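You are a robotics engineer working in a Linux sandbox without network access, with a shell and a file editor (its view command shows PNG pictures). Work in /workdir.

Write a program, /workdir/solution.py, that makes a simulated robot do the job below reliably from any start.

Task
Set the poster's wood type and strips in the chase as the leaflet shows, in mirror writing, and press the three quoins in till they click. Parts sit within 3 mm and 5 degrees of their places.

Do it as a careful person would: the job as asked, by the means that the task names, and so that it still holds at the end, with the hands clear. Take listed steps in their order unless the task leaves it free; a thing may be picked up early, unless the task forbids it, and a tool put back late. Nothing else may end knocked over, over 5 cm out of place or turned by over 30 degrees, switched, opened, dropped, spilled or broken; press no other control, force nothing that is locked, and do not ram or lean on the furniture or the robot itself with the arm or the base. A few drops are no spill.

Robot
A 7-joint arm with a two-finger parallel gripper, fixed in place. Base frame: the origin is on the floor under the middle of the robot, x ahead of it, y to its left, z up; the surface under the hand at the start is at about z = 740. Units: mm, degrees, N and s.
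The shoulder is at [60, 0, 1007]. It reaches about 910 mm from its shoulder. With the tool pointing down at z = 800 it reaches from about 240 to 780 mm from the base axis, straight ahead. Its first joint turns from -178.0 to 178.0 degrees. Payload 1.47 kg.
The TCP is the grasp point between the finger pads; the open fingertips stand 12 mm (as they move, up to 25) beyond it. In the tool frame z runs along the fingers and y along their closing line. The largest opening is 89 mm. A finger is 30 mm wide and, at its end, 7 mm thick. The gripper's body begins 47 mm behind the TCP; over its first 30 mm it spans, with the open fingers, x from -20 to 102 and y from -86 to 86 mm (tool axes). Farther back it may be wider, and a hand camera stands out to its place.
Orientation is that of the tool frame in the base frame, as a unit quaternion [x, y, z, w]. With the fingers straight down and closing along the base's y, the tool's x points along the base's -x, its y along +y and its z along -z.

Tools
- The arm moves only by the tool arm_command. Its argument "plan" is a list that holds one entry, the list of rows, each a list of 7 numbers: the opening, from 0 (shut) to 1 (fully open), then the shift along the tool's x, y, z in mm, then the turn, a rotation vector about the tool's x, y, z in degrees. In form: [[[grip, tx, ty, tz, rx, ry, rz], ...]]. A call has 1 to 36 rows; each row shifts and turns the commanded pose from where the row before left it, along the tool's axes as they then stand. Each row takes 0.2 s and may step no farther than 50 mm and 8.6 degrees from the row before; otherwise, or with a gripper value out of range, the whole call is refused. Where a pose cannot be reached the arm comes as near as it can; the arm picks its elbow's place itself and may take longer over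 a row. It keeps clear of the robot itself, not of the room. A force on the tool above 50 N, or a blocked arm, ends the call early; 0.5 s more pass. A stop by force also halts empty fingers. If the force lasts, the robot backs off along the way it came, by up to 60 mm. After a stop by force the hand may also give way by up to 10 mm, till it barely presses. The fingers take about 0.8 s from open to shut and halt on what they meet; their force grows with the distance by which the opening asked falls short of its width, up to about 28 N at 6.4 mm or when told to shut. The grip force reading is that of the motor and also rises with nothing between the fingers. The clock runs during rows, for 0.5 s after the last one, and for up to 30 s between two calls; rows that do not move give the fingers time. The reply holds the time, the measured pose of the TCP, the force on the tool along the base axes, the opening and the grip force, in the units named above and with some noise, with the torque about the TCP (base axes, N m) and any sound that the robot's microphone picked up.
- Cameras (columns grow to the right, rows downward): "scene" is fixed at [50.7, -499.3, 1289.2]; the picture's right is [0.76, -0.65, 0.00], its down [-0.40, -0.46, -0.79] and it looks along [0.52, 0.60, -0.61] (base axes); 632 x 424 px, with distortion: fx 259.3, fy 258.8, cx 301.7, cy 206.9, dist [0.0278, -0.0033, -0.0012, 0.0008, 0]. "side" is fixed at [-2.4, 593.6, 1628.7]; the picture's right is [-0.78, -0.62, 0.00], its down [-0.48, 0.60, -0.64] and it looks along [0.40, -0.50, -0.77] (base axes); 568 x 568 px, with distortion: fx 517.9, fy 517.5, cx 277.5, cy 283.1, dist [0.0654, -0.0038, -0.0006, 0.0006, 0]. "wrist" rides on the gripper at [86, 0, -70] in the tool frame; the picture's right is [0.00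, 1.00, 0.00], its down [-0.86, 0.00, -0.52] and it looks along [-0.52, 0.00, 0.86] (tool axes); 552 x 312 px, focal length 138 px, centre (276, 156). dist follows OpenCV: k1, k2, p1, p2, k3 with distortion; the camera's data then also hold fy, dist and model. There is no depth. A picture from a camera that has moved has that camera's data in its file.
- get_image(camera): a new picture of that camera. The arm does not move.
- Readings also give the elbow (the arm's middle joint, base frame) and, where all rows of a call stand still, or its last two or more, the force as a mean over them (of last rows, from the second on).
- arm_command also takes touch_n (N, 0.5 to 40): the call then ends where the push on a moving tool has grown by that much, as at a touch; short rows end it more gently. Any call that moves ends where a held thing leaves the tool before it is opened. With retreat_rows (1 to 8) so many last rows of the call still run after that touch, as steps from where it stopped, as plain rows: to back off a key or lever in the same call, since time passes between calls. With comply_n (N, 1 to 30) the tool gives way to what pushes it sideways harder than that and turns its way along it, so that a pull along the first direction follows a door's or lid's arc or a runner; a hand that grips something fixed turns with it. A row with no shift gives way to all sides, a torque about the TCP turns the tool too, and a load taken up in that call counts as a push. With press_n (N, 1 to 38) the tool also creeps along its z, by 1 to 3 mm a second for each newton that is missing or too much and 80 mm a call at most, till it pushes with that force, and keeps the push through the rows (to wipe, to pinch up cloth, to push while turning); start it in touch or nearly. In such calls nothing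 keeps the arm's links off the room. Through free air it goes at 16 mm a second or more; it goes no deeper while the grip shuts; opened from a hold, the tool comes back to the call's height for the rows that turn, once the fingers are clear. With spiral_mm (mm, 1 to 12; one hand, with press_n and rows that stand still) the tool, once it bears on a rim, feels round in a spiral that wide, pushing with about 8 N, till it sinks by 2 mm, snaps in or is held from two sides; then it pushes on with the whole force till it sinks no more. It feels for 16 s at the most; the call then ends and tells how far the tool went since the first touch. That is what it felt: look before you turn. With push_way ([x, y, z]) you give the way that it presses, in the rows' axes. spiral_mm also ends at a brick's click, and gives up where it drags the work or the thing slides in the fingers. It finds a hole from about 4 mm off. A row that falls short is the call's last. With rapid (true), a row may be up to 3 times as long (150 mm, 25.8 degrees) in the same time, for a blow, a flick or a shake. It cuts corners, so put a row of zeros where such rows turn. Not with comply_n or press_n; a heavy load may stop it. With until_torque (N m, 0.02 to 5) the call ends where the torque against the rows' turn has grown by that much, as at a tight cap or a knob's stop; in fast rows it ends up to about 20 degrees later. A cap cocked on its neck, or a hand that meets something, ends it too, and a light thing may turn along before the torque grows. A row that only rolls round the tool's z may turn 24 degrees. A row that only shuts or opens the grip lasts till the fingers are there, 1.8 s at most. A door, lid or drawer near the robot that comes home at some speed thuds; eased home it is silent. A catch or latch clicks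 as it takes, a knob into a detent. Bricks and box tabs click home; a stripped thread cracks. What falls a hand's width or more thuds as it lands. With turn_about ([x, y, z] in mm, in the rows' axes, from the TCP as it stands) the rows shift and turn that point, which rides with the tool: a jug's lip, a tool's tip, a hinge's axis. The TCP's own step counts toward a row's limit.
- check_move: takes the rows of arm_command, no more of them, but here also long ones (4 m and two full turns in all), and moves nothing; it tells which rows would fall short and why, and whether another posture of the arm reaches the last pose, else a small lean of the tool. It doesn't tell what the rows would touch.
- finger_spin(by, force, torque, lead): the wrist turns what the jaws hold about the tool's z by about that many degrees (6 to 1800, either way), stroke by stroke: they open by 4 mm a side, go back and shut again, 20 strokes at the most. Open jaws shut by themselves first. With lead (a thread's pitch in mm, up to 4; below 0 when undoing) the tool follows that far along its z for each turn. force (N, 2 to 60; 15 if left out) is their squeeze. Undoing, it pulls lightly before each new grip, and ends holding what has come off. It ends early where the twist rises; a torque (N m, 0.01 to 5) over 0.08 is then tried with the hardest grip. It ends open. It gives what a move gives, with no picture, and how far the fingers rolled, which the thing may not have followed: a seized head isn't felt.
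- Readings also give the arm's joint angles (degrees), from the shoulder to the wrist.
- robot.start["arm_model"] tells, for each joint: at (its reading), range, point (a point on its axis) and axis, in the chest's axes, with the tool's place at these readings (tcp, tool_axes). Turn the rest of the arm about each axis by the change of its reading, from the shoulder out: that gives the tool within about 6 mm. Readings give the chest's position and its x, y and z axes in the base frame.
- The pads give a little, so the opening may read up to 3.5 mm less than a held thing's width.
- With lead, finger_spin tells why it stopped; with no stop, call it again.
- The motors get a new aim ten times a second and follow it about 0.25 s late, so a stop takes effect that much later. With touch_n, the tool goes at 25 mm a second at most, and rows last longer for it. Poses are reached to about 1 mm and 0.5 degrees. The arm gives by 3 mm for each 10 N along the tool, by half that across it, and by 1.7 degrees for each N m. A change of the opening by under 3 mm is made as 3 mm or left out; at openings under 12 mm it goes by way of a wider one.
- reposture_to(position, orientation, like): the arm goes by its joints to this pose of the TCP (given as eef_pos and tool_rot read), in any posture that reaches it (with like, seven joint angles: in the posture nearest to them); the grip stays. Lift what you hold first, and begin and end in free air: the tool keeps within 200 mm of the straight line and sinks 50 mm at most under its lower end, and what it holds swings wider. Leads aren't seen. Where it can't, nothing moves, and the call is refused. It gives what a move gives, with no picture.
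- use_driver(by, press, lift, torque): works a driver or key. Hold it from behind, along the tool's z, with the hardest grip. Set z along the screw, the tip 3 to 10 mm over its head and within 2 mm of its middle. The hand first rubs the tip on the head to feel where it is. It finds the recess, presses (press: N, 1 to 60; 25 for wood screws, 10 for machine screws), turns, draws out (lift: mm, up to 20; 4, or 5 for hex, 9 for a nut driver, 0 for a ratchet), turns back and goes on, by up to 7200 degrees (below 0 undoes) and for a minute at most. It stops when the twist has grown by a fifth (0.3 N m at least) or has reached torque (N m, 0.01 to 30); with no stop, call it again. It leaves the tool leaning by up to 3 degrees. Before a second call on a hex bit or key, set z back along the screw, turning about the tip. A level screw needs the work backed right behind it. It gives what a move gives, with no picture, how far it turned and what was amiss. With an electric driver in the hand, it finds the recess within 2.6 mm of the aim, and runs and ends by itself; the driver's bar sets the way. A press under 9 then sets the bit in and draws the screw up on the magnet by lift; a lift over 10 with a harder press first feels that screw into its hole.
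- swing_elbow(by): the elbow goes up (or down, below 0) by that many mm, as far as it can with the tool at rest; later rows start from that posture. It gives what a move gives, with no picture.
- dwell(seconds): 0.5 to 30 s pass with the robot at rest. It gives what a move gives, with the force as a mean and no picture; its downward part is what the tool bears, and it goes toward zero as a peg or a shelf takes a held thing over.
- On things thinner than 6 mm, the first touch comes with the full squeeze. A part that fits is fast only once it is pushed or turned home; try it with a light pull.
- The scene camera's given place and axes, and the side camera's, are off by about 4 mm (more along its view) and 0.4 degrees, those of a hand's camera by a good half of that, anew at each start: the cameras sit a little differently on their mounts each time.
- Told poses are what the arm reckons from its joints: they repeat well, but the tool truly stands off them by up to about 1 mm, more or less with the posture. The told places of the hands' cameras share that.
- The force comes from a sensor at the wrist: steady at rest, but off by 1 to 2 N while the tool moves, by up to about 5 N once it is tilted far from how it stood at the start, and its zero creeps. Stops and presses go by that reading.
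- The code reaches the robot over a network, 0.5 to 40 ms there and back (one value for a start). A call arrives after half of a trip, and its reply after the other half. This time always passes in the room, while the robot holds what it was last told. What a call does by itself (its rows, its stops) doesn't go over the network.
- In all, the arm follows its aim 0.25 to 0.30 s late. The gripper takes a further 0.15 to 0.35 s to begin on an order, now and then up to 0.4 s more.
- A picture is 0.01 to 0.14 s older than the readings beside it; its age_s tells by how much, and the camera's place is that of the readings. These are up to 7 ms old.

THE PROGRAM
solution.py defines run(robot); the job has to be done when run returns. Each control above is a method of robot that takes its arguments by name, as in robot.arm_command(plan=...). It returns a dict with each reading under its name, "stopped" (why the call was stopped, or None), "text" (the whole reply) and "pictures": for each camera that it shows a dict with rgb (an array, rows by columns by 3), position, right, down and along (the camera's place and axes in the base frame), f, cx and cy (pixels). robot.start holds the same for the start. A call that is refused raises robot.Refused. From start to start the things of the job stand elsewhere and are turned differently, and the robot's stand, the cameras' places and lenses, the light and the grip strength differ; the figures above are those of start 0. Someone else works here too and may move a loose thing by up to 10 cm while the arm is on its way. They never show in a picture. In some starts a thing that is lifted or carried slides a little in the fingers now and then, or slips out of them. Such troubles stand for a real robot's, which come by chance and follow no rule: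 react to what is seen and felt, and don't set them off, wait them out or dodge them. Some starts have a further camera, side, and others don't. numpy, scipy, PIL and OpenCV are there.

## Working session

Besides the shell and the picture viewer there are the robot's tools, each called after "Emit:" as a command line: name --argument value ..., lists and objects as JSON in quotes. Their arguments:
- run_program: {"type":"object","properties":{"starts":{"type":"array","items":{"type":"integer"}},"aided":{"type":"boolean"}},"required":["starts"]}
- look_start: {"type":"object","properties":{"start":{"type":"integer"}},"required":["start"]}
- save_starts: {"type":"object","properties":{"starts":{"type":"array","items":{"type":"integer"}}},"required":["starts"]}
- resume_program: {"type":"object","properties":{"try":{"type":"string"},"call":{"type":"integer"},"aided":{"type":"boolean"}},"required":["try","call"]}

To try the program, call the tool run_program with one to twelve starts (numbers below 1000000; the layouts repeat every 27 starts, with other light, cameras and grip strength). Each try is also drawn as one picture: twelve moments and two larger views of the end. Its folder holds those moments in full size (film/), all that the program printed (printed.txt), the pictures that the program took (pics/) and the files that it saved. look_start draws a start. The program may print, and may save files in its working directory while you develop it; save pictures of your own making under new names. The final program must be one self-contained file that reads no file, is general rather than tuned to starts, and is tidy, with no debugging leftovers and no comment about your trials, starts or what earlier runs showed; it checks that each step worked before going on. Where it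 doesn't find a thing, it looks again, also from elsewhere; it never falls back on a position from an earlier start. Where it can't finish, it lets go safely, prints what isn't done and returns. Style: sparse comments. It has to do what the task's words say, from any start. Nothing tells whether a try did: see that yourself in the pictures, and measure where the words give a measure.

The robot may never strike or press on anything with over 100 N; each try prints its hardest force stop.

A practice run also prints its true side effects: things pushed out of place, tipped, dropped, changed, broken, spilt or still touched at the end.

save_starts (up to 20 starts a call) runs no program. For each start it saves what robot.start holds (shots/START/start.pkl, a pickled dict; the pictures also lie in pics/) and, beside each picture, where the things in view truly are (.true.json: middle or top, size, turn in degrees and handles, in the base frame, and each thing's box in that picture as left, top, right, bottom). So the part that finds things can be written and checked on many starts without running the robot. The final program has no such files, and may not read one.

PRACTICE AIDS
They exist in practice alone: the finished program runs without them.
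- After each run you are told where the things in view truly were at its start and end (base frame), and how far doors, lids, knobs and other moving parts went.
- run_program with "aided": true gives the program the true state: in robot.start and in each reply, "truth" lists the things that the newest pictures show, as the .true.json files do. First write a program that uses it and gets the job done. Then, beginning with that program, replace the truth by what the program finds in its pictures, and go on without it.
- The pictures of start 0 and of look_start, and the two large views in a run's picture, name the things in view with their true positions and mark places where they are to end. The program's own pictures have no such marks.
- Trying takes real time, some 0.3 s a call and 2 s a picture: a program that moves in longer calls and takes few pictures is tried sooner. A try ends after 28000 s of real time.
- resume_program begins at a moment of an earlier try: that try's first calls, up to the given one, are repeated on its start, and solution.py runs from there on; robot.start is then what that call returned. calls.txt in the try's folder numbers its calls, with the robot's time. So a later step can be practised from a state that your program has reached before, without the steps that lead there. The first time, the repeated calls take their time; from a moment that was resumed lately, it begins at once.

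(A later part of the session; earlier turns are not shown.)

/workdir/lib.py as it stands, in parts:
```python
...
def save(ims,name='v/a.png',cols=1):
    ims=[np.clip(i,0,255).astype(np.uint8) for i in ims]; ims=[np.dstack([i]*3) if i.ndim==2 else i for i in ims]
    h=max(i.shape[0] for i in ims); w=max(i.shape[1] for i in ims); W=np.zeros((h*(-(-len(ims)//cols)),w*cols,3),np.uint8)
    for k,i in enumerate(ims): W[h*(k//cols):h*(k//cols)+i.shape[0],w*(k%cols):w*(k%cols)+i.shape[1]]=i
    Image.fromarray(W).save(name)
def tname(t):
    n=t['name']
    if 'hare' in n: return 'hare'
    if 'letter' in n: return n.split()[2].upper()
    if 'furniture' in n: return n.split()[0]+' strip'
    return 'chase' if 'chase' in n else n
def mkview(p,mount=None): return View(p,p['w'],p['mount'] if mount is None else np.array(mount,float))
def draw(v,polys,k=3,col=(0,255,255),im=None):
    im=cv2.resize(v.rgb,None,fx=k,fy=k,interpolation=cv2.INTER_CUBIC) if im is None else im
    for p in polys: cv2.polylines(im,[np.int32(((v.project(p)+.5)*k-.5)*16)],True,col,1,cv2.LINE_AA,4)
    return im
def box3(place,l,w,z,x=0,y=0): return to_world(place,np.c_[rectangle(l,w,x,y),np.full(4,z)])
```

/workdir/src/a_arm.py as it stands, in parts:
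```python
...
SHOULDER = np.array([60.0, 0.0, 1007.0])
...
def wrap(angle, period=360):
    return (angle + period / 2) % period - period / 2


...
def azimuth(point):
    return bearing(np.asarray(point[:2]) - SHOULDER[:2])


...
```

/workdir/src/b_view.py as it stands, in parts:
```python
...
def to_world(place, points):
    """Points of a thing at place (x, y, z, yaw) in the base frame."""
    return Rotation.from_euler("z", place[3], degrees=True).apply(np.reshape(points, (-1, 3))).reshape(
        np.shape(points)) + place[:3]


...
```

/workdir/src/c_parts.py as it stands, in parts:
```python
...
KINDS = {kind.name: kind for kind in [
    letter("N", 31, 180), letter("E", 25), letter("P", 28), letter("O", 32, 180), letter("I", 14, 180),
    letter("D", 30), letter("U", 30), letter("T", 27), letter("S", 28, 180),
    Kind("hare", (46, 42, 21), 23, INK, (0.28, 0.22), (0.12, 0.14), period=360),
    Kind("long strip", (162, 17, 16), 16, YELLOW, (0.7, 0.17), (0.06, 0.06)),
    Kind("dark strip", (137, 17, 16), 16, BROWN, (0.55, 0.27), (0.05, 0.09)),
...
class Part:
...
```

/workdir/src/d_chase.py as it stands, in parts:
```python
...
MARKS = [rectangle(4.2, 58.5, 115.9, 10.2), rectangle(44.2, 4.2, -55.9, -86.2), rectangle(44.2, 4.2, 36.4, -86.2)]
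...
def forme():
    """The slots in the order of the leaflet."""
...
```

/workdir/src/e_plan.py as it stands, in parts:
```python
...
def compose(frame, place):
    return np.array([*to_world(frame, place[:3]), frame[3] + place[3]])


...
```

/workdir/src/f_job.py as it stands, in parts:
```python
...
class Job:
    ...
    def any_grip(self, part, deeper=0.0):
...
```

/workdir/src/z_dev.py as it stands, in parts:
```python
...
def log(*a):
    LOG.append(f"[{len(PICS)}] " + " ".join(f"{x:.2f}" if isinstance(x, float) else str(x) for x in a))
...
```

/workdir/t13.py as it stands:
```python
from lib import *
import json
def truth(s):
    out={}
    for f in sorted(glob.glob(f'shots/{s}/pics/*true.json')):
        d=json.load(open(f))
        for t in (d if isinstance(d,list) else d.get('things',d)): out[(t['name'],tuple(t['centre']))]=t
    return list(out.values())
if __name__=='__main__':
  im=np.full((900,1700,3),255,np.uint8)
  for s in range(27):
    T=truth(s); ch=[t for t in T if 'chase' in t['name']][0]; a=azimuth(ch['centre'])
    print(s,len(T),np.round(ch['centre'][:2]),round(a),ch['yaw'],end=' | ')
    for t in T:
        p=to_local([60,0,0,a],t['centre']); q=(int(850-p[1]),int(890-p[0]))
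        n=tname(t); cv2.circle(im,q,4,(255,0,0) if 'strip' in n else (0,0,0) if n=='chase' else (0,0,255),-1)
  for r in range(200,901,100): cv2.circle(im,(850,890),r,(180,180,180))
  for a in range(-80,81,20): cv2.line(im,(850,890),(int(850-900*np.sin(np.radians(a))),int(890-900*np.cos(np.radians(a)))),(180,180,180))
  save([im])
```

Emit:
run_program --starts '[1,2,3,4,5,6]'

```text
start 1: the program ran to its end; ended at 798 s after 528 calls; force stops 0; side effects: none; picture: runs/014_start1/film.png
truly, at the start (base frame, mm): poster chase middle [573.0, 116.0, 750.0], turned 73.0 degrees; poster letter o block middle [786.0, 414.0, 752.0], turned -103.0 degrees; poster letter p block middle [468.0, 405.0, 756.0], turned 104.0 degrees; poster letter e block middle [414.0, 366.0, 756.0], turned 2.0 degrees; poster letter n block middle [398.0, 508.0, 756.0], turned -97.0 degrees; hare cut block middle [545.0, 500.0, 756.0], turned -95.0 degrees; poster letter s block middle [470.0, 528.0, 756.0], turned -165.0 degrees; poster letter t block middle [383.0, 451.0, 756.0], turned -74.0 degrees; poster letter u block middle [562.0, 408.0, 756.0], turned 86.0 degrees; poster letter d block middle [559.0, 353.0, 756.0], turned 22.0 degrees; poster letter i block middle [371.0, 368.0, 756.0], turned 170.0 degrees; poster letter o block middle [645.0, 502.0, 756.0], turned 155.0 degrees; long furniture strip middle [646.0, -202.0, 752.0], turned -81.0 degrees; long furniture strip middle [477.0, -175.0, 752.0], turned -89.0 degrees; dark furniture strip middle [603.0, -175.0, 752.0], turned -91.0 degrees; dark furniture strip middle [429.0, -175.0, 752.0], turned -91.0 degrees
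truly, at the end (base frame, mm): poster chase middle [574.0, 117.0, 750.0], turned 73.0 degrees; poster letter o block middle [560.0, 42.0, 757.0], turned -107.0 degrees; poster letter p block middle [542.0, 152.0, 757.0], turned 73.0 degrees; poster letter e block middle [534.0, 127.0, 757.0], turned 73.0 degrees; poster letter n block middle [526.0, 100.0, 757.0], turned -107.0 degrees; hare cut block middle [515.0, 63.0, 757.0], turned 73.0 degrees; poster letter s block middle [599.0, 168.0, 757.0], turned -107.0 degrees; poster letter t block middle [591.0, 141.0, 757.0], turned 73.0 degrees; poster letter u block middle [583.0, 114.0, 757.0], turned 73.0 degrees; poster letter d block middle [574.0, 85.0, 757.0], turned 73.0 degrees; poster letter i block middle [567.0, 64.0, 757.0], turned -107.0 degrees; poster letter o block middle [551.0, 181.0, 757.0], turned -107.0 degrees; long furniture strip middle [618.0, 93.0, 753.0], turned 73.0 degrees; long furniture strip middle [504.0, 128.0, 753.0], turned 73.0 degrees; dark furniture strip middle [535.0, 24.0, 753.0], turned -17.0 degrees; dark furniture strip middle [588.0, 197.0, 753.0], turned -17.0 degrees
done 20 clicks 3 cpu 31 {'SURVEY': 2, 'MISSING': 1, 'DOWN': 2, 'NUDGE': 4, 'UNSETTLED': 1, 'HEARD': 3}

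start 2: the program ran to its end; ended at 333 s after 226 calls; force stops 0; side effects: none; picture: runs/014_start2/film.png
truly, at the start (base frame, mm): poster chase middle [567.0, 123.0, 750.0], turned 70.0 degrees; poster letter o block middle [761.0, 380.0, 752.0], turned -167.0 degrees; poster letter p block middle [468.0, 415.0, 756.0], turned -86.0 degrees; poster letter e block middle [468.0, 340.0, 756.0], turned 89.0 degrees; poster letter n block middle [394.0, 490.0, 756.0], turned -94.0 degrees; hare cut block middle [534.0, 497.0, 756.0], turned -36.0 degrees; poster letter s block middle [468.0, 490.0, 756.0], turned -88.0 degrees; poster letter t block middle [393.0, 389.0, 756.0], turned 26.0 degrees; poster letter u block middle [542.0, 415.0, 756.0], turned -93.0 degrees; poster letter d block middle [555.0, 328.0, 756.0], turned -119.0 degrees; poster letter i block middle [394.0, 340.0, 756.0], turned -91.0 degrees; poster letter o block middle [620.0, 440.0, 756.0], turned -91.0 degrees; long furniture strip middle [729.0, -256.0, 748.0], turned -68.0 degrees; long furniture strip middle [458.0, -185.0, 752.0], turned -88.0 degrees; dark furniture strip middle [584.0, -183.0, 752.0], turned -90.0 degrees; dark furniture strip middle [410.0, -186.0, 752.0], turned -90.0 degrees
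truly, at the end (base frame, mm): poster chase middle [567.0, 123.0, 750.0], turned 70.0 degrees; poster letter o block middle [761.0, 380.0, 752.0], turned -167.0 degrees; poster letter p block middle [537.0, 160.0, 757.0], turned 70.0 degrees; poster letter e block middle [528.0, 135.0, 757.0], turned 70.0 degrees; poster letter n block middle [518.0, 108.0, 757.0], turned -110.0 degrees; hare cut block middle [506.0, 72.0, 757.0], turned 70.0 degrees; poster letter s block middle [468.0, 490.0, 756.0], turned -88.0 degrees; poster letter t block middle [393.0, 389.0, 756.0], turned 27.0 degrees; poster letter u block middle [542.0, 415.0, 756.0], turned -93.0 degrees; poster letter d block middle [555.0, 328.0, 756.0], turned -119.0 degrees; poster letter i block middle [394.0, 340.0, 756.0], turned -91.0 degrees; poster letter o block middle [548.0, 188.0, 757.0], turned -110.0 degrees; long furniture strip middle [498.0, 138.0, 753.0], turned 70.0 degrees; long furniture strip middle [458.0, -185.0, 752.0], turned -88.0 degrees; dark furniture strip middle [584.0, -183.0, 752.0], turned -90.0 degrees; dark furniture strip middle [523.0, 32.0, 753.0], turned -20.0 degrees
Trouble('the reglet could not be set')
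done 7 clicks 0 cpu 25 {'SURVEY': 1}

start 3: the program ran to its end; ended at 716 s after 476 calls; force stops 0; side effects: none; picture: runs/014_start3/film.png
truly, at the start (base frame, mm): poster chase middle [512.0, 69.0, 750.0], turned 101.0 degrees; poster letter o block middle [673.0, 341.0, 752.0], turned 32.0 degrees; poster letter p block middle [402.0, 371.0, 756.0], turned -87.0 degrees; poster letter e block middle [400.0, 296.0, 756.0], turned 88.0 degrees; poster letter n block middle [312.0, 421.0, 756.0], turned -177.0 degrees; hare cut block middle [428.0, 444.0, 756.0], turned 169.0 degrees; poster letter s block middle [366.0, 434.0, 756.0], turned 158.0 degrees; poster letter t block middle [328.0, 372.0, 756.0], turned 88.0 degrees; poster letter u block middle [476.0, 369.0, 756.0], turned -94.0 degrees; poster letter d block middle [499.0, 291.0, 756.0], turned 50.0 degrees; poster letter i block middle [306.0, 305.0, 756.0], turned 136.0 degrees; poster letter o block middle [752.0, 325.0, 752.0], turned 134.0 degrees; long furniture strip middle [601.0, -225.0, 752.0], turned -89.0 degrees; long furniture strip middle [427.0, -225.0, 752.0], turned -89.0 degrees; dark furniture strip middle [553.0, -225.0, 752.0], turned -91.0 degrees; dark furniture strip middle [379.0, -225.0, 752.0], turned -91.0 degrees
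truly, at the end (base frame, mm): poster chase middle [512.0, 69.0, 750.0], turned 101.0 degrees; poster letter o block middle [462.0, 115.0, 757.0], turned 101.0 degrees; poster letter p block middle [468.0, 85.0, 757.0], turned 101.0 degrees; poster letter e block middle [473.0, 59.0, 757.0], turned 101.0 degrees; poster letter n block middle [478.0, 31.0, 757.0], turned 101.0 degrees; hare cut block middle [485.0, -6.0, 757.0], turned 101.0 degrees; poster letter s block middle [511.0, 126.0, 757.0], turned -79.0 degrees; poster letter t block middle [516.0, 98.0, 757.0], turned 101.0 degrees; poster letter u block middle [521.0, 70.0, 757.0], turned 101.0 degrees; poster letter d block middle [527.0, 41.0, 757.0], turned 101.0 degrees; poster letter i block middle [531.0, 19.0, 757.0], turned -79.0 degrees; poster letter o block middle [535.0, -4.0, 757.0], turned 101.0 degrees; long furniture strip middle [562.0, 68.0, 753.0], turned -79.0 degrees; long furniture strip middle [445.0, 46.0, 753.0], turned -79.0 degrees; dark furniture strip middle [487.0, 146.0, 753.0], turned 10.0 degrees; dark furniture strip middle [521.0, -31.0, 753.0], turned 11.0 degrees
Trouble('the short quoin could not be set')
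done 18 clicks 0 cpu 31 {'SURVEY': 4, 'DOWN': 1, 'NUDGE': 1, 'MISSING': 1}

start 4: the program ran to its end; ended at 564 s after 382 calls; force stops 0; side effects: none; picture: runs/014_start4/film.png
truly, at the start (base frame, mm): poster chase middle [370.0, 408.0, 750.0], turned -35.0 degrees; poster letter o block middle [217.0, 738.0, 756.0], turned -18.0 degrees; poster letter p block middle [143.0, 594.0, 756.0], turned -40.0 degrees; poster letter e block middle [203.0, 528.0, 756.0], turned 1.0 degrees; poster letter n block middle [58.0, 577.0, 756.0], turned -142.0 degrees; hare cut block middle [114.0, 704.0, 756.0], turned 26.0 degrees; poster letter s block middle [64.0, 639.0, 756.0], turned 57.0 degrees; poster letter t block middle [4.0, 601.0, 756.0], turned -57.0 degrees; poster letter u block middle [194.0, 648.0, 756.0], turned -46.0 degrees; poster letter d block middle [235.0, 624.0, 756.0], turned 131.0 degrees; poster letter i block middle [121.0, 464.0, 756.0], turned 51.0 degrees; poster letter o block middle [310.0, 640.0, 756.0], turned -176.0 degrees; long furniture strip middle [802.0, 368.0, 748.0], turned 115.0 degrees; long furniture strip middle [566.0, 159.0, 752.0], turned -48.0 degrees; dark furniture strip middle [661.0, 241.0, 752.0], turned -50.0 degrees; dark furniture strip middle [530.0, 127.0, 752.0], turned -50.0 degrees
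truly, at the end (base frame, mm): poster chase middle [370.0, 408.0, 750.0], turned -35.0 degrees; poster letter o block middle [303.0, 444.0, 757.0], turned -35.0 degrees; poster letter p block middle [413.0, 428.0, 757.0], turned -35.0 degrees; poster letter e block middle [391.0, 443.0, 757.0], turned -35.0 degrees; poster letter n block middle [368.0, 459.0, 757.0], turned -35.0 degrees; hare cut block middle [337.0, 481.0, 757.0], turned -35.0 degrees; poster letter s block middle [411.0, 369.0, 757.0], turned -35.0 degrees; poster letter t block middle [388.0, 385.0, 757.0], turned -35.0 degrees; poster letter u block middle [365.0, 401.0, 757.0], turned -35.0 degrees; poster letter d block middle [340.0, 418.0, 757.0], turned -35.0 degrees; poster letter i block middle [322.0, 431.0, 757.0], turned 145.0 degrees; poster letter o block middle [438.0, 411.0, 757.0], turned 145.0 degrees; long furniture strip middle [821.0, 376.0, 748.0], turned 117.0 degrees; long furniture strip middle [402.0, 472.0, 753.0], turned -35.0 degrees; dark furniture strip middle [293.0, 473.0, 753.0], turned 55.0 degrees; dark furniture strip middle [530.0, 127.0, 752.0], turned -50.0 degrees
AttributeError("'NoneType' object has no attribute 'pose'")
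done 15 clicks 0 cpu 29 {'SURVEY': 1, 'NUDGE': 1, 'DOWN': 1}

start 5: the program ran to its end; ended at 849 s after 554 calls; force stops 0; side effects: none; picture: runs/014_start5/film.png
truly, at the start (base frame, mm): poster chase middle [542.0, 70.0, 750.0], turned -168.0 degrees; poster letter o block middle [627.0, 302.0, 756.0], turned -15.0 degrees; poster letter p block middle [516.0, 421.0, 756.0], turned -69.0 degrees; poster letter e block middle [489.0, 272.0, 756.0], turned 84.0 degrees; poster letter n block middle [382.0, 418.0, 756.0], turned 167.0 degrees; hare cut block middle [621.0, 455.0, 756.0], turned 122.0 degrees; poster letter s block middle [481.0, 476.0, 756.0], turned 97.0 degrees; poster letter t block middle [387.0, 356.0, 756.0], turned 28.0 degrees; poster letter u block middle [446.0, 425.0, 756.0], turned -118.0 degrees; poster letter d block middle [546.0, 292.0, 756.0], turned -90.0 degrees; poster letter i block middle [389.0, 296.0, 756.0], turned -132.0 degrees; poster letter o block middle [801.0, 298.0, 752.0], turned 37.0 degrees; long furniture strip middle [651.0, -225.0, 752.0], turned -89.0 degrees; long furniture strip middle [476.0, -244.0, 752.0], turned -89.0 degrees; dark furniture strip middle [603.0, -225.0, 752.0], turned -91.0 degrees; dark furniture strip middle [429.0, -225.0, 752.0], turned -91.0 degrees
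truly, at the end (base frame, mm): poster chase middle [542.0, 71.0, 750.0], turned -168.0 degrees; poster letter o block middle [497.0, 20.0, 757.0], turned 12.0 degrees; poster letter p block middle [526.0, 26.0, 757.0], turned -168.0 degrees; poster letter e block middle [552.0, 31.0, 757.0], turned -168.0 degrees; poster letter n block middle [580.0, 37.0, 757.0], turned -168.0 degrees; hare cut block middle [617.0, 45.0, 757.0], turned -168.0 degrees; poster letter s block middle [485.0, 68.0, 757.0], turned 12.0 degrees; poster letter t block middle [513.0, 74.0, 757.0], turned -168.0 degrees; poster letter u block middle [540.0, 80.0, 757.0], turned -168.0 degrees; poster letter d block middle [570.0, 86.0, 757.0], turned -168.0 degrees; poster letter i block middle [591.0, 90.0, 757.0], turned -168.0 degrees; poster letter o block middle [614.0, 95.0, 757.0], turned -168.0 degrees; long furniture strip middle [542.0, 121.0, 753.0], turned 12.0 degrees; long furniture strip middle [566.0, 4.0, 753.0], turned 12.0 degrees; dark furniture strip middle [642.0, 81.0, 753.0], turned -78.0 degrees; dark furniture strip middle [466.0, 45.0, 753.0], turned -78.0 degrees
done 20 clicks 3 cpu 32 {'SURVEY': 2, 'MISSING': 1, 'DOWN': 3, 'NUDGE': 5, 'UNSETTLED': 1, 'HEARD': 3}

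start 6: the program ran to its end; ended at 861 s after 557 calls; force stops 0; side effects: none; picture: runs/014_start6/film.png
truly, at the start (base frame, mm): poster chase middle [551.0, 113.0, 750.0], turned 164.0 degrees; poster letter o block middle [822.0, 394.0, 752.0], turned 28.0 degrees; poster letter p block middle [569.0, 407.0, 756.0], turned -1.0 degrees; poster letter e block middle [494.0, 367.0, 756.0], turned 115.0 degrees; poster letter n block middle [406.0, 563.0, 752.0], turned -87.0 degrees; hare cut block middle [606.0, 512.0, 756.0], turned 100.0 degrees; poster letter s block middle [506.0, 475.0, 756.0], turned 145.0 degrees; poster letter t block middle [419.0, 397.0, 756.0], turned 158.0 degrees; poster letter u block middle [617.0, 417.0, 756.0], turned 91.0 degrees; poster letter d block middle [421.0, 332.0, 756.0], turned 166.0 degrees; poster letter i block middle [438.0, 460.0, 756.0], turned 77.0 degrees; poster letter o block middle [655.0, 326.0, 756.0], turned -19.0 degrees; long furniture strip middle [860.0, -203.0, 748.0], turned -65.0 degrees; long furniture strip middle [508.0, -215.0, 752.0], turned -98.0 degrees; dark furniture strip middle [633.0, -183.0, 752.0], turned -91.0 degrees; dark furniture strip middle [459.0, -184.0, 752.0], turned -91.0 degrees
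truly, at the end (base frame, mm): poster chase middle [550.0, 114.0, 750.0], turned 164.0 degrees; poster letter o block middle [625.0, 102.0, 757.0], turned -16.0 degrees; poster letter p block middle [516.0, 81.0, 757.0], turned 164.0 degrees; poster letter e block middle [541.0, 74.0, 757.0], turned 164.0 degrees; poster letter n block middle [568.0, 66.0, 757.0], turned 164.0 degrees; hare cut block middle [605.0, 56.0, 757.0], turned 164.0 degrees; poster letter s block middle [498.0, 138.0, 757.0], turned 164.0 degrees; poster letter t block middle [525.0, 130.0, 757.0], turned 164.0 degrees; poster letter u block middle [552.0, 123.0, 757.0], turned 164.0 degrees; poster letter d block middle [581.0, 114.0, 757.0], turned 164.0 degrees; poster letter i block middle [603.0, 108.0, 757.0], turned -16.0 degrees; poster letter o block middle [486.0, 89.0, 757.0], turned -16.0 degrees; long furniture strip middle [573.0, 157.0, 753.0], turned 164.0 degrees; long furniture strip middle [541.0, 43.0, 753.0], turned -16.0 degrees; dark furniture strip middle [471.0, 126.0, 753.0], turned 74.0 degrees; dark furniture strip middle [644.0, 77.0, 753.0], turned 74.0 degrees
done 20 clicks 3 cpu 51 {'SURVEY': 4, 'DOWN': 3, 'NUDGE': 2, 'MISSING': 2, 'HEARD': 3}
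```

```bash
cd /workdir
cat > ev.sh <<'E'
# usage: ev.sh run pattern before after
grep -E -B${3:-0} -A${4:-0} "$2" runs/$1/log.txt | cut -c1-190 | sed 's/  */ /g'
E
for s in 1 2 3 4 5 6; do echo "== $s"; sh ev.sh 014_start$s "chase|SURVEY|MISSING|DOWN|rest|LOST|BUMP|SHORT|UNSETTLED|press|quoin [-0-9]"; done; echo; tail -n 14 runs/014_start2/log.txt | cut -c1-150; grep -c elbow runs/014*/log.txt
```

```text
== 1
[7] chase [ 571.9 117.5 760.7 73.1] [-0.5 1.7 0.5 -0.1 0.1 0.1] 0.76 leaflet [713.9 123.4 739.7 -0.1]
[13] SURVEY 6 missing []
--
[15] MISSING False
--
[41] rest [ 584.1 105.9 743.7 165. ] 0.05
--
[41] DOWN [-0. 0. 1.7 -0. -0. -0. ]
--
[51] rest [ 367.5 153.9 743.7 60. ] 0.05
--
[51] DOWN [-0. -0. -3.2 0. -0. -0. ]
--
[89] SURVEY 6 missing []
--
[96] UNSETTLED
--
[99] quoin 0 0 -1.00 [-0.3 -0.1 4.1]
--
[103] quoin 0 0 -1.00 [ 0.3 -0.8 3.6]
--
[107] quoin 0 0 8.81 [-0.1 -1.1 -1. ]
[107] quoin 1.70 0 1.04 [ 0.4 -0.5 0.6]
--
[108] press 1.10 True [-12. -0.4 25.2]
--
[108] press 1.31 True [-10.5 -2. 22.2]
--
[108] press 1.09 True [-15.8 -5.3 31.2]
== 2
[7] chase [ 566. 122.4 761.1 69.9] [-1.9 1.1 2. -0.1 -0.1 -0.1] 0.96 leaflet [717. 115.3 740.1 -0.4]
[13] SURVEY 6 missing []
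== 3
[7] chase [ 513.1 70.2 760.7 100.9] [ 0.5 1.1 1.2 0.1 0. -0. ] 0.83 leaflet [667.1 66.7 739.7 -0.2]
--
[13] SURVEY 6 missing ['short quoin']
--
[47] rest [ 332.9 165.9 743.7 150. ] 0.04
--
[47] DOWN [ 0. 0. -2.5 -0. 0. 0. ]
--
[87] quoin 0 0 10.92 [ 0. 0. -0.6]
[87] quoin 0 1.30 16.23 [ 0.2 0.1 -0.2]
[87] quoin 0 -1.30 1.54 [ 0.1 0.3 0. ]
--
[94] SURVEY 6 missing ['short quoin']
--
[105] SURVEY 11 missing []
--
[109] MISSING False
[115] SURVEY 6 missing ['short quoin']
== 4
[7] chase [ 370.8 408.2 761. 325.2] [ 1.3 1.7 -3. -0. 0.1 0. ] 0.88 leaflet [ 476. 616.5 740. 39.7]
[13] SURVEY 6 missing [] long quoin:0.61
--
[48] rest [ 406.8 576.3 744. 45. ] 0.04
--
[48] DOWN [-0. -0. -3.6 -0. -0. 0. ]
--
[78] rest [ 455. 540. 744. 135.] 0.07
--
[80] rest [ 455. 540. 744. 135.] 0.07
--
[82] rest [ 455. 540. 744. 135.] 0.07
--
 place = self.resting_place(part, grip, slot)
 File "solution.py", line 816, in resting_place
== 5
[7] chase [ 541.8 71.5 761.2 191.9] [ 0.7 1.3 -3.7 0. -0. -0. ] 0.74 leaflet [712.9 -20.2 740.2 -0.6]
--
[13] SURVEY 6 missing []
--
[15] MISSING False
--
[25] rest [ 565.6 72. 744.2 30. ] 0.07
--
[25] DOWN [-0. -0. 0.9 0. 0. 0. ]
--
[51] rest [ 577.5 107.7 744.2 120. ] 0.09
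--
[51] DOWN [-0. -0. 1.2 -0. -0. -0. ]
--
[90] SURVEY 6 missing []
--
[97] UNSETTLED
--
[100] quoin 0 0 16.58 [ 0.8 1.4 -0.2]
[100] quoin 0 1.30 16.69 [ 0.3 0.7 -0.5]
[100] quoin 0 -1.30 1.88 [ 0.4 -0.1 -0.4]
--
[104] quoin 0 0 0.96 [ 0.8 -1.6 0.2]
--
[108] quoin 0 0 5.77 [-0.4 1.1 -0.7]
[108] quoin 1.70 0 5.77 [-0.1 0.9 -0.5]
[108] quoin -1.70 0 5.69 [-0.4 0.8 -0.3]
[108] quoin 3.40 0 5.77 [ 0.2 1.1 -0.7]
[108] quoin -3.40 0 5.77 [ 0.2 1. -0.5]
[108] DOWN [-0. -0. -1. 0. 0. 0.]
--
[111] quoin 0 0 1.38 [ 0.7 0.8 -0.4]
--
[112] press 1.53 True [-11.6 -2.9 24.1]
--
[112] press 1.26 True [-15.2 -5.1 34.2]
--
[112] press 1.34 True [-9.5 -0.5 22.8]
== 6
[7] chase [ 549.2 112.6 760.5 164.1] [-1.4 0.3 0.3 0.1 -0.1 0.1] 0.92 leaflet [772. 99.5 739.5 -1. ]
[13] SURVEY 6 missing []
--
[23] rest [ 561.3 88.7 743.5 165. ] 0.06
--
[23] DOWN [ 0.1 0.1 3.5 0. -0. -0. ]
--
[49] rest [ 585.4 124.5 743.5 75. ] 0.06
--
[49] DOWN [-0. -0. 2.2 0. 0. -0. ]
--
[80] MISSING False
--
[86] SURVEY 6 missing []
--
[88] MISSING False
[99] SURVEY 11 missing ['long strip'] dark strip:0.69
[105] SURVEY 6 missing []
--
[106] rest [ 705.3 64.3 743.5 75. ] 0.1
--
[106] DOWN [ 0. 0. -1.8 0. 0. 0. ]
--
[118] quoin 0 0 0.42 [ 0.3 0.5 -0.1]
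--
[122] quoin 0 0 -1.00 [ 1.3 0.2 2. ]
--
[126] quoin 0 0 1.54 [ 0.5 0.6 -0.5]
--
[127] press 1.21 True [-13.3 -4.2 27.9]
--
[127] press 1.00 True [-7.2 -2.7 17.1]
--
[127] press 1.00 True [-9.2 -3. 22.7]

[57]   z -0.10 1.00
[57]   seen [ 526.2 -212.6  744.1   92.1] 0.88 1.00 [ 0.2  0.   0.  -0. ]
[57]   touched [ 0.   0.   4.4  0.   0.   0. ]
Traceback (most recent call last):
  File "solution.py", line 1073, in run
    job.work()
    ~~~~~~~~^^
  File "solution.py", line 1051, in work
    self.set_part(slot)
    ~~~~~~~~~~~~~^^^^^^
  File "solution.py", line 1044, in set_part
    raise Trouble(f"the {slot.kind.name} could not be set")
<run_path>.Trouble: the reglet could not be set

runs/014_start1/log.txt:2
runs/014_start2/log.txt:0
runs/014_start3/log.txt:3
runs/014_start4/log.txt:1
runs/014_start5/log.txt:1
runs/014_start6/log.txt:3
```

```bash
cd /workdir && sed -n '/reglet \[/,$p' runs/014_start2/log.txt | head -12 | cut -c1-150; echo; sh ev.sh 014_start3 "MISSING" 4 0;  sh ev.sh 014_start3 "short quoin \[" 0 3 | head -8; echo; sed -n '/^\[76\]/,$p' runs/014_start4/log.txt | head -24 | cut -c1-150| sed 's/  */ /g'; for s in 1 5 6; do sh ev.sh 014_start$s MISSING 3 0; done; grep -h elbow runs/014*/log.txt | cut -c1-100
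```

```text
[41] reglet [ 526.5 -212.9  744.1   91.1]
[43]   z -0.30 1.00
[43]   seen [ 526.  -212.7  744.1   92.1] 0.89 1.00 [-0.5  0.1  0.   1. ]
[43]   touched [ 0.   0.   4.5  0.   0.   0. ]
[43] reglet [ 526.  -212.7  744.1   92.1]
[45]   z 0.00 1.00
[45]   seen [ 525.8 -212.6  744.1   92.1] 0.90 1.00 [-0.2  0.1  0.  -0. ]
[45]   touched [ 0.   0.   4.1  0.   0.   0. ]
[45] reglet [ 525.8 -212.6  744.1   92.1]
[47]   z 0.10 1.00
[47]   seen [ 525.9 -212.6  744.1   92.1] 0.89 1.00 [ 0.1  0.   0.  -0. ]
[47]   touched [ 0.   0.   4.4  0.   0.   0. ]

[107] z 1.10 1.00
[107] seen [348.5 -60.6 739.7 61.4] 0.90 0.99 [-2.5 1.4 -4. 4.2]
[107] grip 0 0.00 (0, 0) 10 w 0.00 [ 0.2 -0. 0.5 0.2 -0.2 -0. ]
[107] short quoin [348.5 -60.6 739.7 61.4]
[109] MISSING False
[84] short quoin [ 330.5 -218.1 743.7 90. ]
[86] z -0.30 1.00
[86] seen [ 329.4 -218.2 743.7 90. ] 0.97 1.00 [-1.1 -0.2 0. 0. ]
[86] grip 180 0.00 (0, 0) 10 w 19.50 [-0.2 -0.5 0.3 0.1 0.2 0.2]
--
[88] set short quoin [ 1.8 0.3 -0.1] 1.00
[94] SURVEY 6 missing ['short quoin']
[96] elbow 91 71 [ 0. 0.2 -0.1 0. 0. 0. ]

[76] set rule [ 1.8 -1.4 -0. ] 1.00
[76] long strip [ 799.6 366. 744. 115.6]
[78] z 0.40 1.00
[78] seen [ 802.4 368.4 740. 115.4] 0.96 1.00 [ 2.8 2.4 -4. -0.2]
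[78] rest [ 455. 540. 744. 135.] 0.07
[78] grip 0 0.00 (0, -24) 10 w 0.00 [ 0.5 0.6 5.9 0.1 0.1 -0.5]
[78] long strip [ 802.4 368.4 740. 115.4]
[80] z 0.20 1.00
[80] seen [ 809.4 371.6 740. 116.1] 0.96 1.00 [ 7. 3.2 0. 0.7]
[80] rest [ 455. 540. 744. 135.] 0.07
[80] grip 0 0.00 (0, -28) 10 w 0.00 [ 1.1 1.1 4.5 0.2 0.1 -0.6]
[80] long strip [ 809.4 371.6 740. 116.1]
[82] z 0.30 1.00
[82] seen [ 816.6 374.9 740. 116.4] 0.93 1.00 [ 7.2 3.3 0. 0.3]
[82] rest [ 455. 540. 744. 135.] 0.07
[82] grip 0 0.00 (0, -28) 10 w 0.00 [-1.5 0.3 4.7 0. -0.2 -0.5]
[82] long strip [ 816.6 374.9 740. 116.4]
[84] z 0.20 1.00
[84] seen [ 820.8 376.7 740. 116.7] 0.93 1.00 [ 4.2 1.8 0. 0.3]
Traceback (most recent call last):
 File "solution.py", line 1073, in run
 job.work()
 ~~~~~~~~^^
 File "solution.py", line 1051, in work
[13] dark strip [ 429.6 -173.1 743.7 89.3]
[15] z 0.60 0.38
[15] seen [ 428.5 -171.2 739.7 89.4] 0.92 0.39 [-1.1 1.9 -4. 0. ]
[15] MISSING False
[13] dark strip [ 429.5 -221.6 744.2 89.3]
[15] z -1.20 0.35
[15] seen [ 430.4 -224.4 744.2 89.1] 0.92 0.35 [ 0.9 -2.8 0. -0.2]
[15] MISSING False
[77] feel True [-5.5 -1.2 -0.8]
[78] set rule [ 2.5 -1.1 -0.1] 0.84
[78] long strip [ 855.4 -204.2 743.5 115.6]
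[80] MISSING False
[83] elbow 90 67 [-0.1 0.1 -0.2 -0.1 -0. 0. ]
[86] SURVEY 6 missing []
[86] long strip [ 855.9 -203.9 743.5 115.6]
[88] MISSING False
[51]   elbow -194 -72 [ 0.2  0.3 -0.4  0.  -0.1 -0.1]
[52]   elbow -98 -29 [ 0.3  1.   0.1  0.2  0.  -0. ]
[10]   elbow -96 -13 [ 0.7  0.2 -0.1  0.  -0.1 -0. ]
[47]   elbow 127 42 [ 0.1 -0.2  0.2  0.   0.   0. ]
[96]   elbow 91 71 [ 0.   0.2 -0.1  0.   0.   0. ]
[1]   elbow 91 70 [ 0.  -0.1 -0.1 -0.  -0.1  0.2]
[10]   elbow -103 -48 [ 0.5  0.6  0.   0.1 -0.  -0. ]
[0]   elbow -114 -32 [ 0.1 -0.1 -0.1  0.1  0.   0.1]
[63]   elbow -124 -56 [ 0.4  0.  -0.1 -0.  -0.1  0.1]
[83]   elbow 90 67 [-0.1  0.1 -0.2 -0.1 -0.   0. ]
```

```bash
cd /workdir && cat > sh_.py <<'E'
from lib import *
ims=[]; C={}
for a in sys.argv[2:]:
    r,idx=a.split(':'); P=C.setdefault(r,pickle.load(open(f'runs/{r}/p.pkl','rb')))
    ims+=[P[int(i)]['rgb'][:250]*1.15 for i in idx.split(',')]
save(ims,cols=int(sys.argv[1]))
E
python sh_.py 3 014_start2:41,42,56 014_start3:9,10,107,108 014_start1:13,14 014_start5:13,14 014_start6:79
```

```text
(no output)
```

View /workdir/v/a.png

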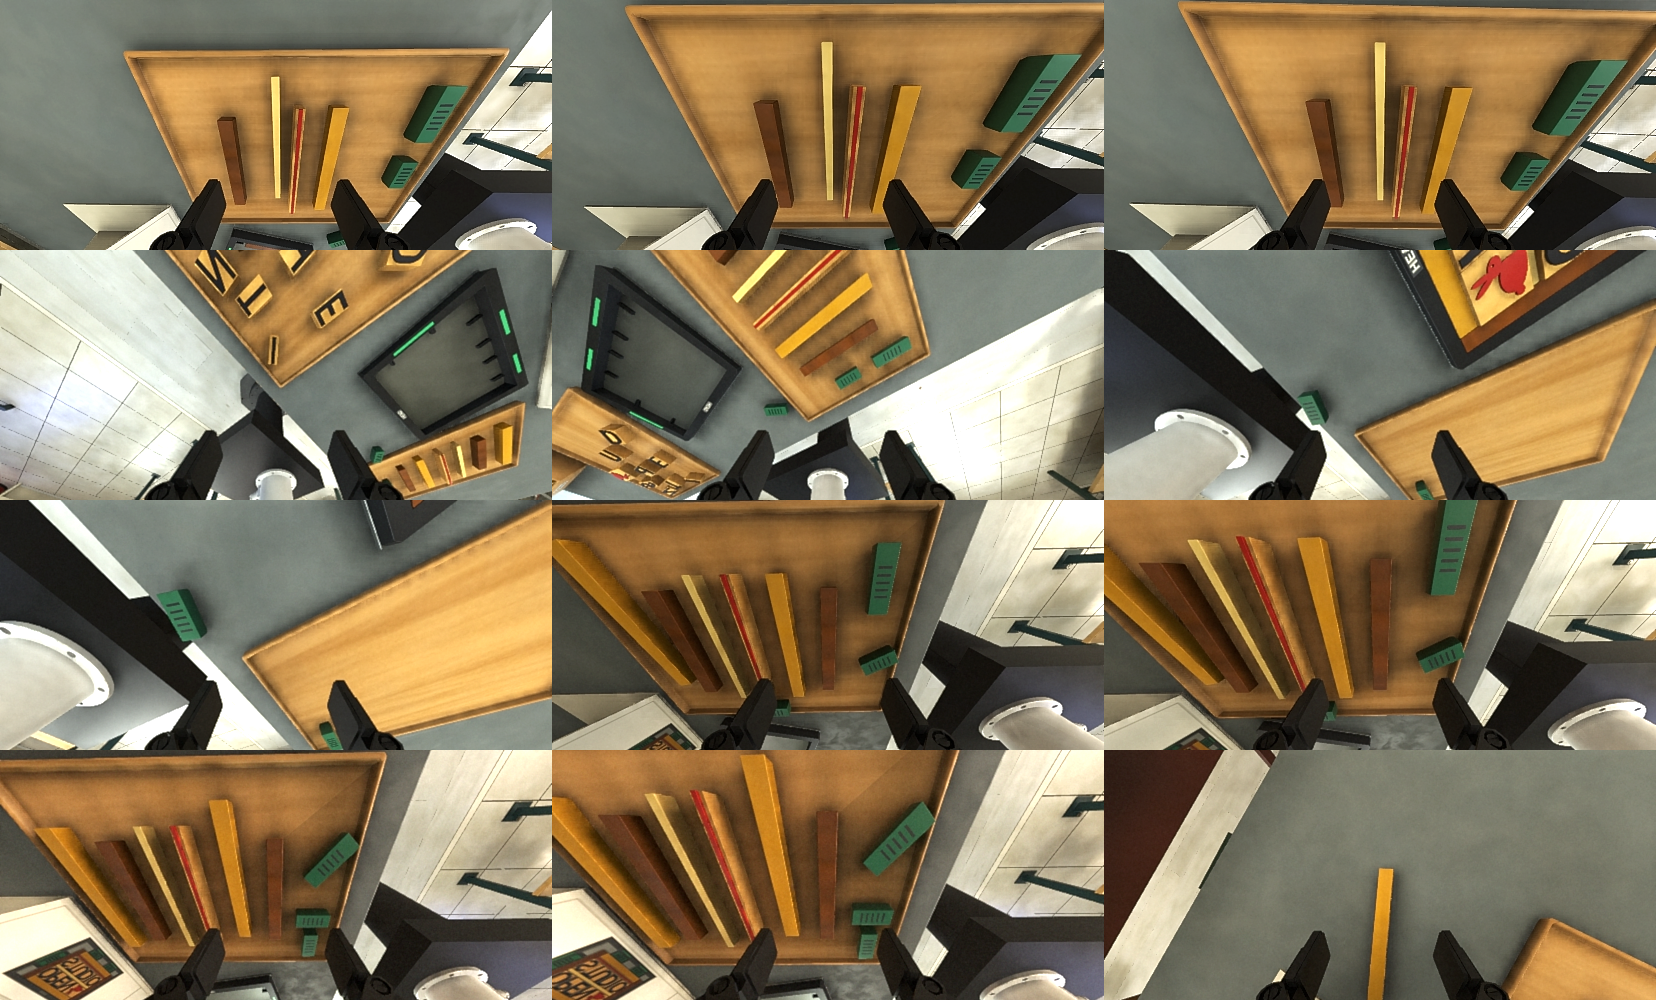

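```bash
cd /workdir && cat > t16.py <<'E'
from t13 import *
class R: start=pickle.load(open('shots/0/start.pkl','rb'))
for s in range(27):
    T=truth(s); ch=[t for t in T if 'chase' in t['name']][0]
    j=Job(R); j.chase=np.array([*ch['centre'][:2],761,ch['yaw']]); j.leaflet=None
    j.loose=[Part(KINDS[tname(t)],[*t['centre'][:2],t['foot_top_z'][0],t['yaw']]) for t in T if tname(t)!='chase']
    out=[]
    for p in j.loose:
        g=j.any_grip(p)
        if g is None or g.lean!=(0,0): out.append(f"{p.kind.name} r{np.linalg.norm(p.place[:2]-SHOULDER[:2]):.0f} a{wrap(p.place[3]-azimuth(p.place),180):.0f} z{p.place[2]:.0f} "+(f"{g.turn} {g.shift:.0f} {g.lean}" if g else 'NONE'))
    if out: print(s,' | '.join(out))
E
python t16.py; sed -n '/^\[105\]/,/^\[110\]/p' runs/014_start6/log.txt | cut -c1-150| sed 's/  */ /g'; grep -h "grip" runs/014*/log.txt | grep -v "(0, 0)" | sed 's/  */ /g'
```

```text
1 O r836 a47 z740 90 0 (40, 0) | O r771 a-66 z744 90 0 (-15, 0)
2 O r797 a-15 z740 180 0 (20, 0)
3 O r765 a-71 z740 90 6 (-10, 0)
4 O r755 a84 z744 90 0 (10, 0) | long strip r828 a89 z740 0 0 (0, -24)
5 O r799 a15 z740 0 0 (20, 0)
6 O r858 a1 z740 0 -6 (30, 0) | hare r749 a57 z744 90 0 (-10, 0) | long strip r825 a-51 z740 0 -32 (40, 0)
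8 O r754 a57 z740 90 0 (-10, 0)
10 long strip r754 a-80 z740 180 0 (0, -8)
11 O r760 a80 z740 270 0 (10, 0)
13 O r725 a29 z744 90 0 (-5, 0) | O r835 a-47 z740 270 0 (40, 0)
14 O r806 a-30 z740 180 0 (25, 0)
15 O r731 a-15 z744 0 0 (-5, 0) | hare r724 a48 z744 180 0 (-5, 0) | long strip r756 a-79 z740 0 32 (0, -8)
16 O r769 a56 z740 90 0 (-15, 0)
17 O r768 a26 z740 180 0 (-15, 0) | long strip r768 a-69 z740 180 32 (-15, -4)
18 O r748 a-9 z740 0 0 (10, 0)
20 O r794 a52 z744 90 -6 (20, 0) | hare r735 a48 z744 0 9 (-5, 0) | O r731 a-28 z744 180 0 (-5, 0) | long strip r751 a-72 z744 180 32 (-5, -4)
21 O r755 a64 z744 90 0 (-10, 0) | O r785 a87 z740 270 0 (15, 0)
22 O r817 a5 z740 180 -6 (20, 0) | P r752 a-89 z744 270 0 (10, 0) | O r738 a27 z740 180 0 (-5, 0)
23 O r762 a39 z744 0 0 (-15, 0) | hare r729 a43 z744 270 0 (-5, 0)
25 O r795 a62 z740 270 0 (20, 0)
26 O r801 a-33 z744 0 -6 (20, 0) | hare r762 a52 z744 270 9 (-10, 0) | O r764 a-27 z744 180 6 (-10, 0) | long strip r726 a-75 z744 180 32 (-5, 0)
[105] SURVEY 6 missing []
[105] long strip [ 854.7 -203.4 743.5 115.6]
[106] z -0.40 1.00
[106] seen [ 858.1 -203.3 739.5 114.9] 0.93 1.00 [ 3.5 0.1 -4. -0.6]
[106] rest [ 705.3 64.3 743.5 75. ] 0.1
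[106] grip 180 0.00 (25, 12) 10 w 17.60 [-0.3 0.3 2. 0.1 0. 0.1]
[106] DOWN [ 0. 0. -1.8 0. 0. 0. ]
[106] long strip [ 705.3 64.3 743.5 75. ]
[108] z -0.10 1.00
[108] seen [ 701.2 64.3 739.5 76.3] 0.95 1.00 [-4.1 0. -4. 1.3]
[108] grip 0 0.00 (0, 0) 10 w 16.90 [ 0.1 0.9 0.5 0. 0.3 -0.1]
[109] hand [ 0.3 0.1] 0.00 1.00 16.90
[109] feel False [ 5. -0.6 -0.6]
[109] feel False [ 5. 0.2 0.2]
[110] set long strip [13.4 -5.8 0. ] 0.89
[41] grip 90 0.00 (-15, 0) 10 w 32.00 [-0.8 0.5 0.6 0. -0.1 0.1]
[51] grip 270 0.00 (40, 0) 10 w 32.00 [-1.7 -0.7 0.6 0.1 -0.1 0.1]
[47] grip 0 6.40 (-10, -8) 10 w 42.90 [ 0.5 -0.5 0.1 -0. 0. 0. ]
[48] grip 270 0.00 (10, 0) 10 w 31.90 [ 0. 0.1 0.3 0.1 0.1 0. ]
[78] grip 0 0.00 (0, -24) 10 w 0.00 [ 0.5 0.6 5.9 0.1 0.1 -0.5]
[80] grip 0 0.00 (0, -28) 10 w 0.00 [ 1.1 1.1 4.5 0.2 0.1 -0.6]
[82] grip 0 0.00 (0, -28) 10 w 0.00 [-1.5 0.3 4.7 0. -0.2 -0.5]
 self.relocate(part, self.any_grip(part), slot)
 place = self.resting_place(part, grip, slot)
 if (self.is_free(grip.pose(there.place)) and all(o.gap_to(there.body()).min() > 18 for o in others)
[51] grip 0 0.00 (20, 0) 10 w 42.00 [ 0.4 0.1 0.1 0.1 0.1 -0.1]
[23] grip 90 0.00 (-10, 0) 10 w 45.70 [-0.3 -0.1 -0.7 -0.2 -0.1 0.2]
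[49] grip 0 6.40 (35, -8) 10 w 43.90 [-2. -0.1 0.5 -0.1 0.1 0. ]
[106] grip 180 0.00 (25, 12) 10 w 17.60 [-0.3 0.3 2. 0.1 0. 0.1]
```

```bash
cd /workdir && for s in 1 3 4 5 6; do echo == $s; sh ev.sh 014_start$s "NUDGE|UNSETTLED" 4 2 | grep -v -E "grip|seen| z "; done; python - <<'E'
import pickle,numpy as np
np.set_printoptions(precision=1,suppress=True)
P=pickle.load(open('/workdir/runs/014_start6/p.pkl','rb'))
for i in (77,105,106,107,108,109,110): print(i,P[i]['chase'],P[i]['pose'])
E
```

```text
== 1
[92] hand [-4.5 -0.4] 0.60 0.37 16.80
[92] feel True [ 2.2 -0.7 -0.5]
[92] feel True [ 1.1 -0.8 -0.8]
[93] set dark strip [ 5.3 -0.1 0. ] 0.98
[93] NUDGE 180 -5.30
[93] feel True [-8.2 -0.7 -0. ]
[94] set dark strip [ 4.8 -0.1 0. ] 0.98
[94] NUDGE 180 -4.87
[94] feel True [-7.4 -0.8 -0.3]
[95] set dark strip [ 4.8 -0.1 -0. ] 0.96
[95] NUDGE 180 -4.82
[95] feel True [-7.3 -1.3 -0.8]
[96] set dark strip [ 4.7 -0. 0.1] 0.98
[96] NUDGE 180 -4.90
[96] feel True [-7.4 -0.9 -0.5]
[96] UNSETTLED
[96] short quoin [ 365.4 -154.8 743.7 24.5]
== 3
[74] hand [ 0.5 1.4] 0.10 0.91 9.90
[74] feel True [-0.5 -1. -0.7]
[74] feel True [-0.4 -1. -0.6]
[75] set rule [ 3.8 -1.8 -0.4] 1.00
[75] NUDGE 180 -3.83
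[75] feel True [ 1.1 -0.9 -0.6]
[76] set rule [ 1. -1.8 -0. ] 1.00
== 4
[16] hand [ 1.1 -0.1] -0.10 0.60 16.70
[16] feel True [-1.5 -0.4 -0.4]
[16] feel True [-0.5 -1.2 -0.7]
[17] set dark strip [ 2.2 -1.5 1. ] 1.00
[17] NUDGE 180 -3.41
[17] feel True [ 1. -0.7 -0.5]
[18] set dark strip [ 0.5 -1.6 0. ] 1.00
== 5
[78] hand [ 1.7 1.9] 0.00 0.77 10.10
[78] feel True [-1.9 -0.7 -0.6]
[78] feel True [ 1.8 -0.6 -0.2]
[79] set rule [ 4.2 -1.1 0. ] 1.00
[79] NUDGE 180 -4.23
[79] feel True [ 0.7 -0.7 -0.6]
[80] set rule [ 3. -1.4 -0. ] 0.98
--
[93] hand [-2.9 0.4] 0.70 0.98 16.70
[93] feel True [-1.2 -0.9 -0.7]
[93] feel True [-0.3 -1.3 -1.1]
[94] set dark strip [ 5.8 -5.8 -0.2] 0.91
[94] NUDGE 180 -6.02
[95] set dark strip [ 5. -5.9 0.1] 0.91
[95] NUDGE 90 -5.89
[96] set dark strip [ 5. -5.9 -0. ] 0.89
[96] NUDGE 90 -5.93
[97] set dark strip [ 5. -5.5 -0.1] 0.91
[97] NUDGE 90 -5.53
[97] feel True [-8.4 -0.5 -0.3]
[97] UNSETTLED
[97] short quoin [ 378.9 -192.5 744.2 0. ]
== 6
[76] hand [-1.3 -0.2] -0.00 0.61 10.10
[76] feel True [ 1.1 -0.9 -0.5]
[76] feel True [-0.7 -0.9 -0.6]
[77] set rule [ 4.2 -1.1 -0.1] 0.97
[77] NUDGE 180 -4.21
[77] feel True [-5.5 -1.2 -0.8]
[78] set rule [ 2.5 -1.1 -0.1] 0.84
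--
[109] hand [ 0.3 0.1] 0.00 1.00 16.90
[109] feel False [ 5. -0.6 -0.6]
[109] feel False [ 5. 0.2 0.2]
[110] set long strip [13.4 -5.8 0. ] 0.89
[110] NUDGE 180 -13.39
[110] feel True [ 1. -0.9 -0.7]
[111] set long strip [ 2. -2.1 0.1] 1.00
77 [549.5 112.4 760.5 164.1] [570.  142.9 840.2 -15.9   0.   -0.1]
105 [549.3 112.3 760.5 164.1] [ 841.8 -187.9  814.2  -64.6   19.9   12.2]
106 [549.3 112.3 760.5 164.1] [705.4  64.9 838.6  75.    0.1  -0.2]
107 [549.3 112.3 760.5 164.1] [699.2  44.  816.1  75.    0.1  -0.1]
108 [549.3 112.3 760.5 164.1] [569.6 163.8 811.5 -15.9   0.2  -0.1]
109 [549.3 112.3 760.5 164.1] [571.9 156.5 840.9 -15.9   0.2  -0.1]
110 [549.5 112.4 760.5 164.1] [573.  156.  841.1 -15.9   0.2  -0.1]
```

```bash
cd /workdir && cat > t17.py <<'E'
from lib import *
S=forme(); ims=[]
for r,i in (('014_start1',92),('014_start5',93)):
    P=pickle.load(open(f'runs/{r}/p.pkl','rb')); p=P[i]; v=mkview(p); c=P[i+1]['chase']
    im=draw(v,[box3(compose(c,s.place),*s.kind.size) for s in S[:17]],4)
    im=draw(v,[box3(c,245,185,0),box3(c,217.6,157.8,0)]+[to_world(c,np.c_[m,np.zeros(4)]) for m in MARKS],4,(255,0,255),im)
    ims.append(im[150:900,620:1560]*1.4)
save(ims,cols=2)
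E
python t17.py
```

```text
(no output)
```

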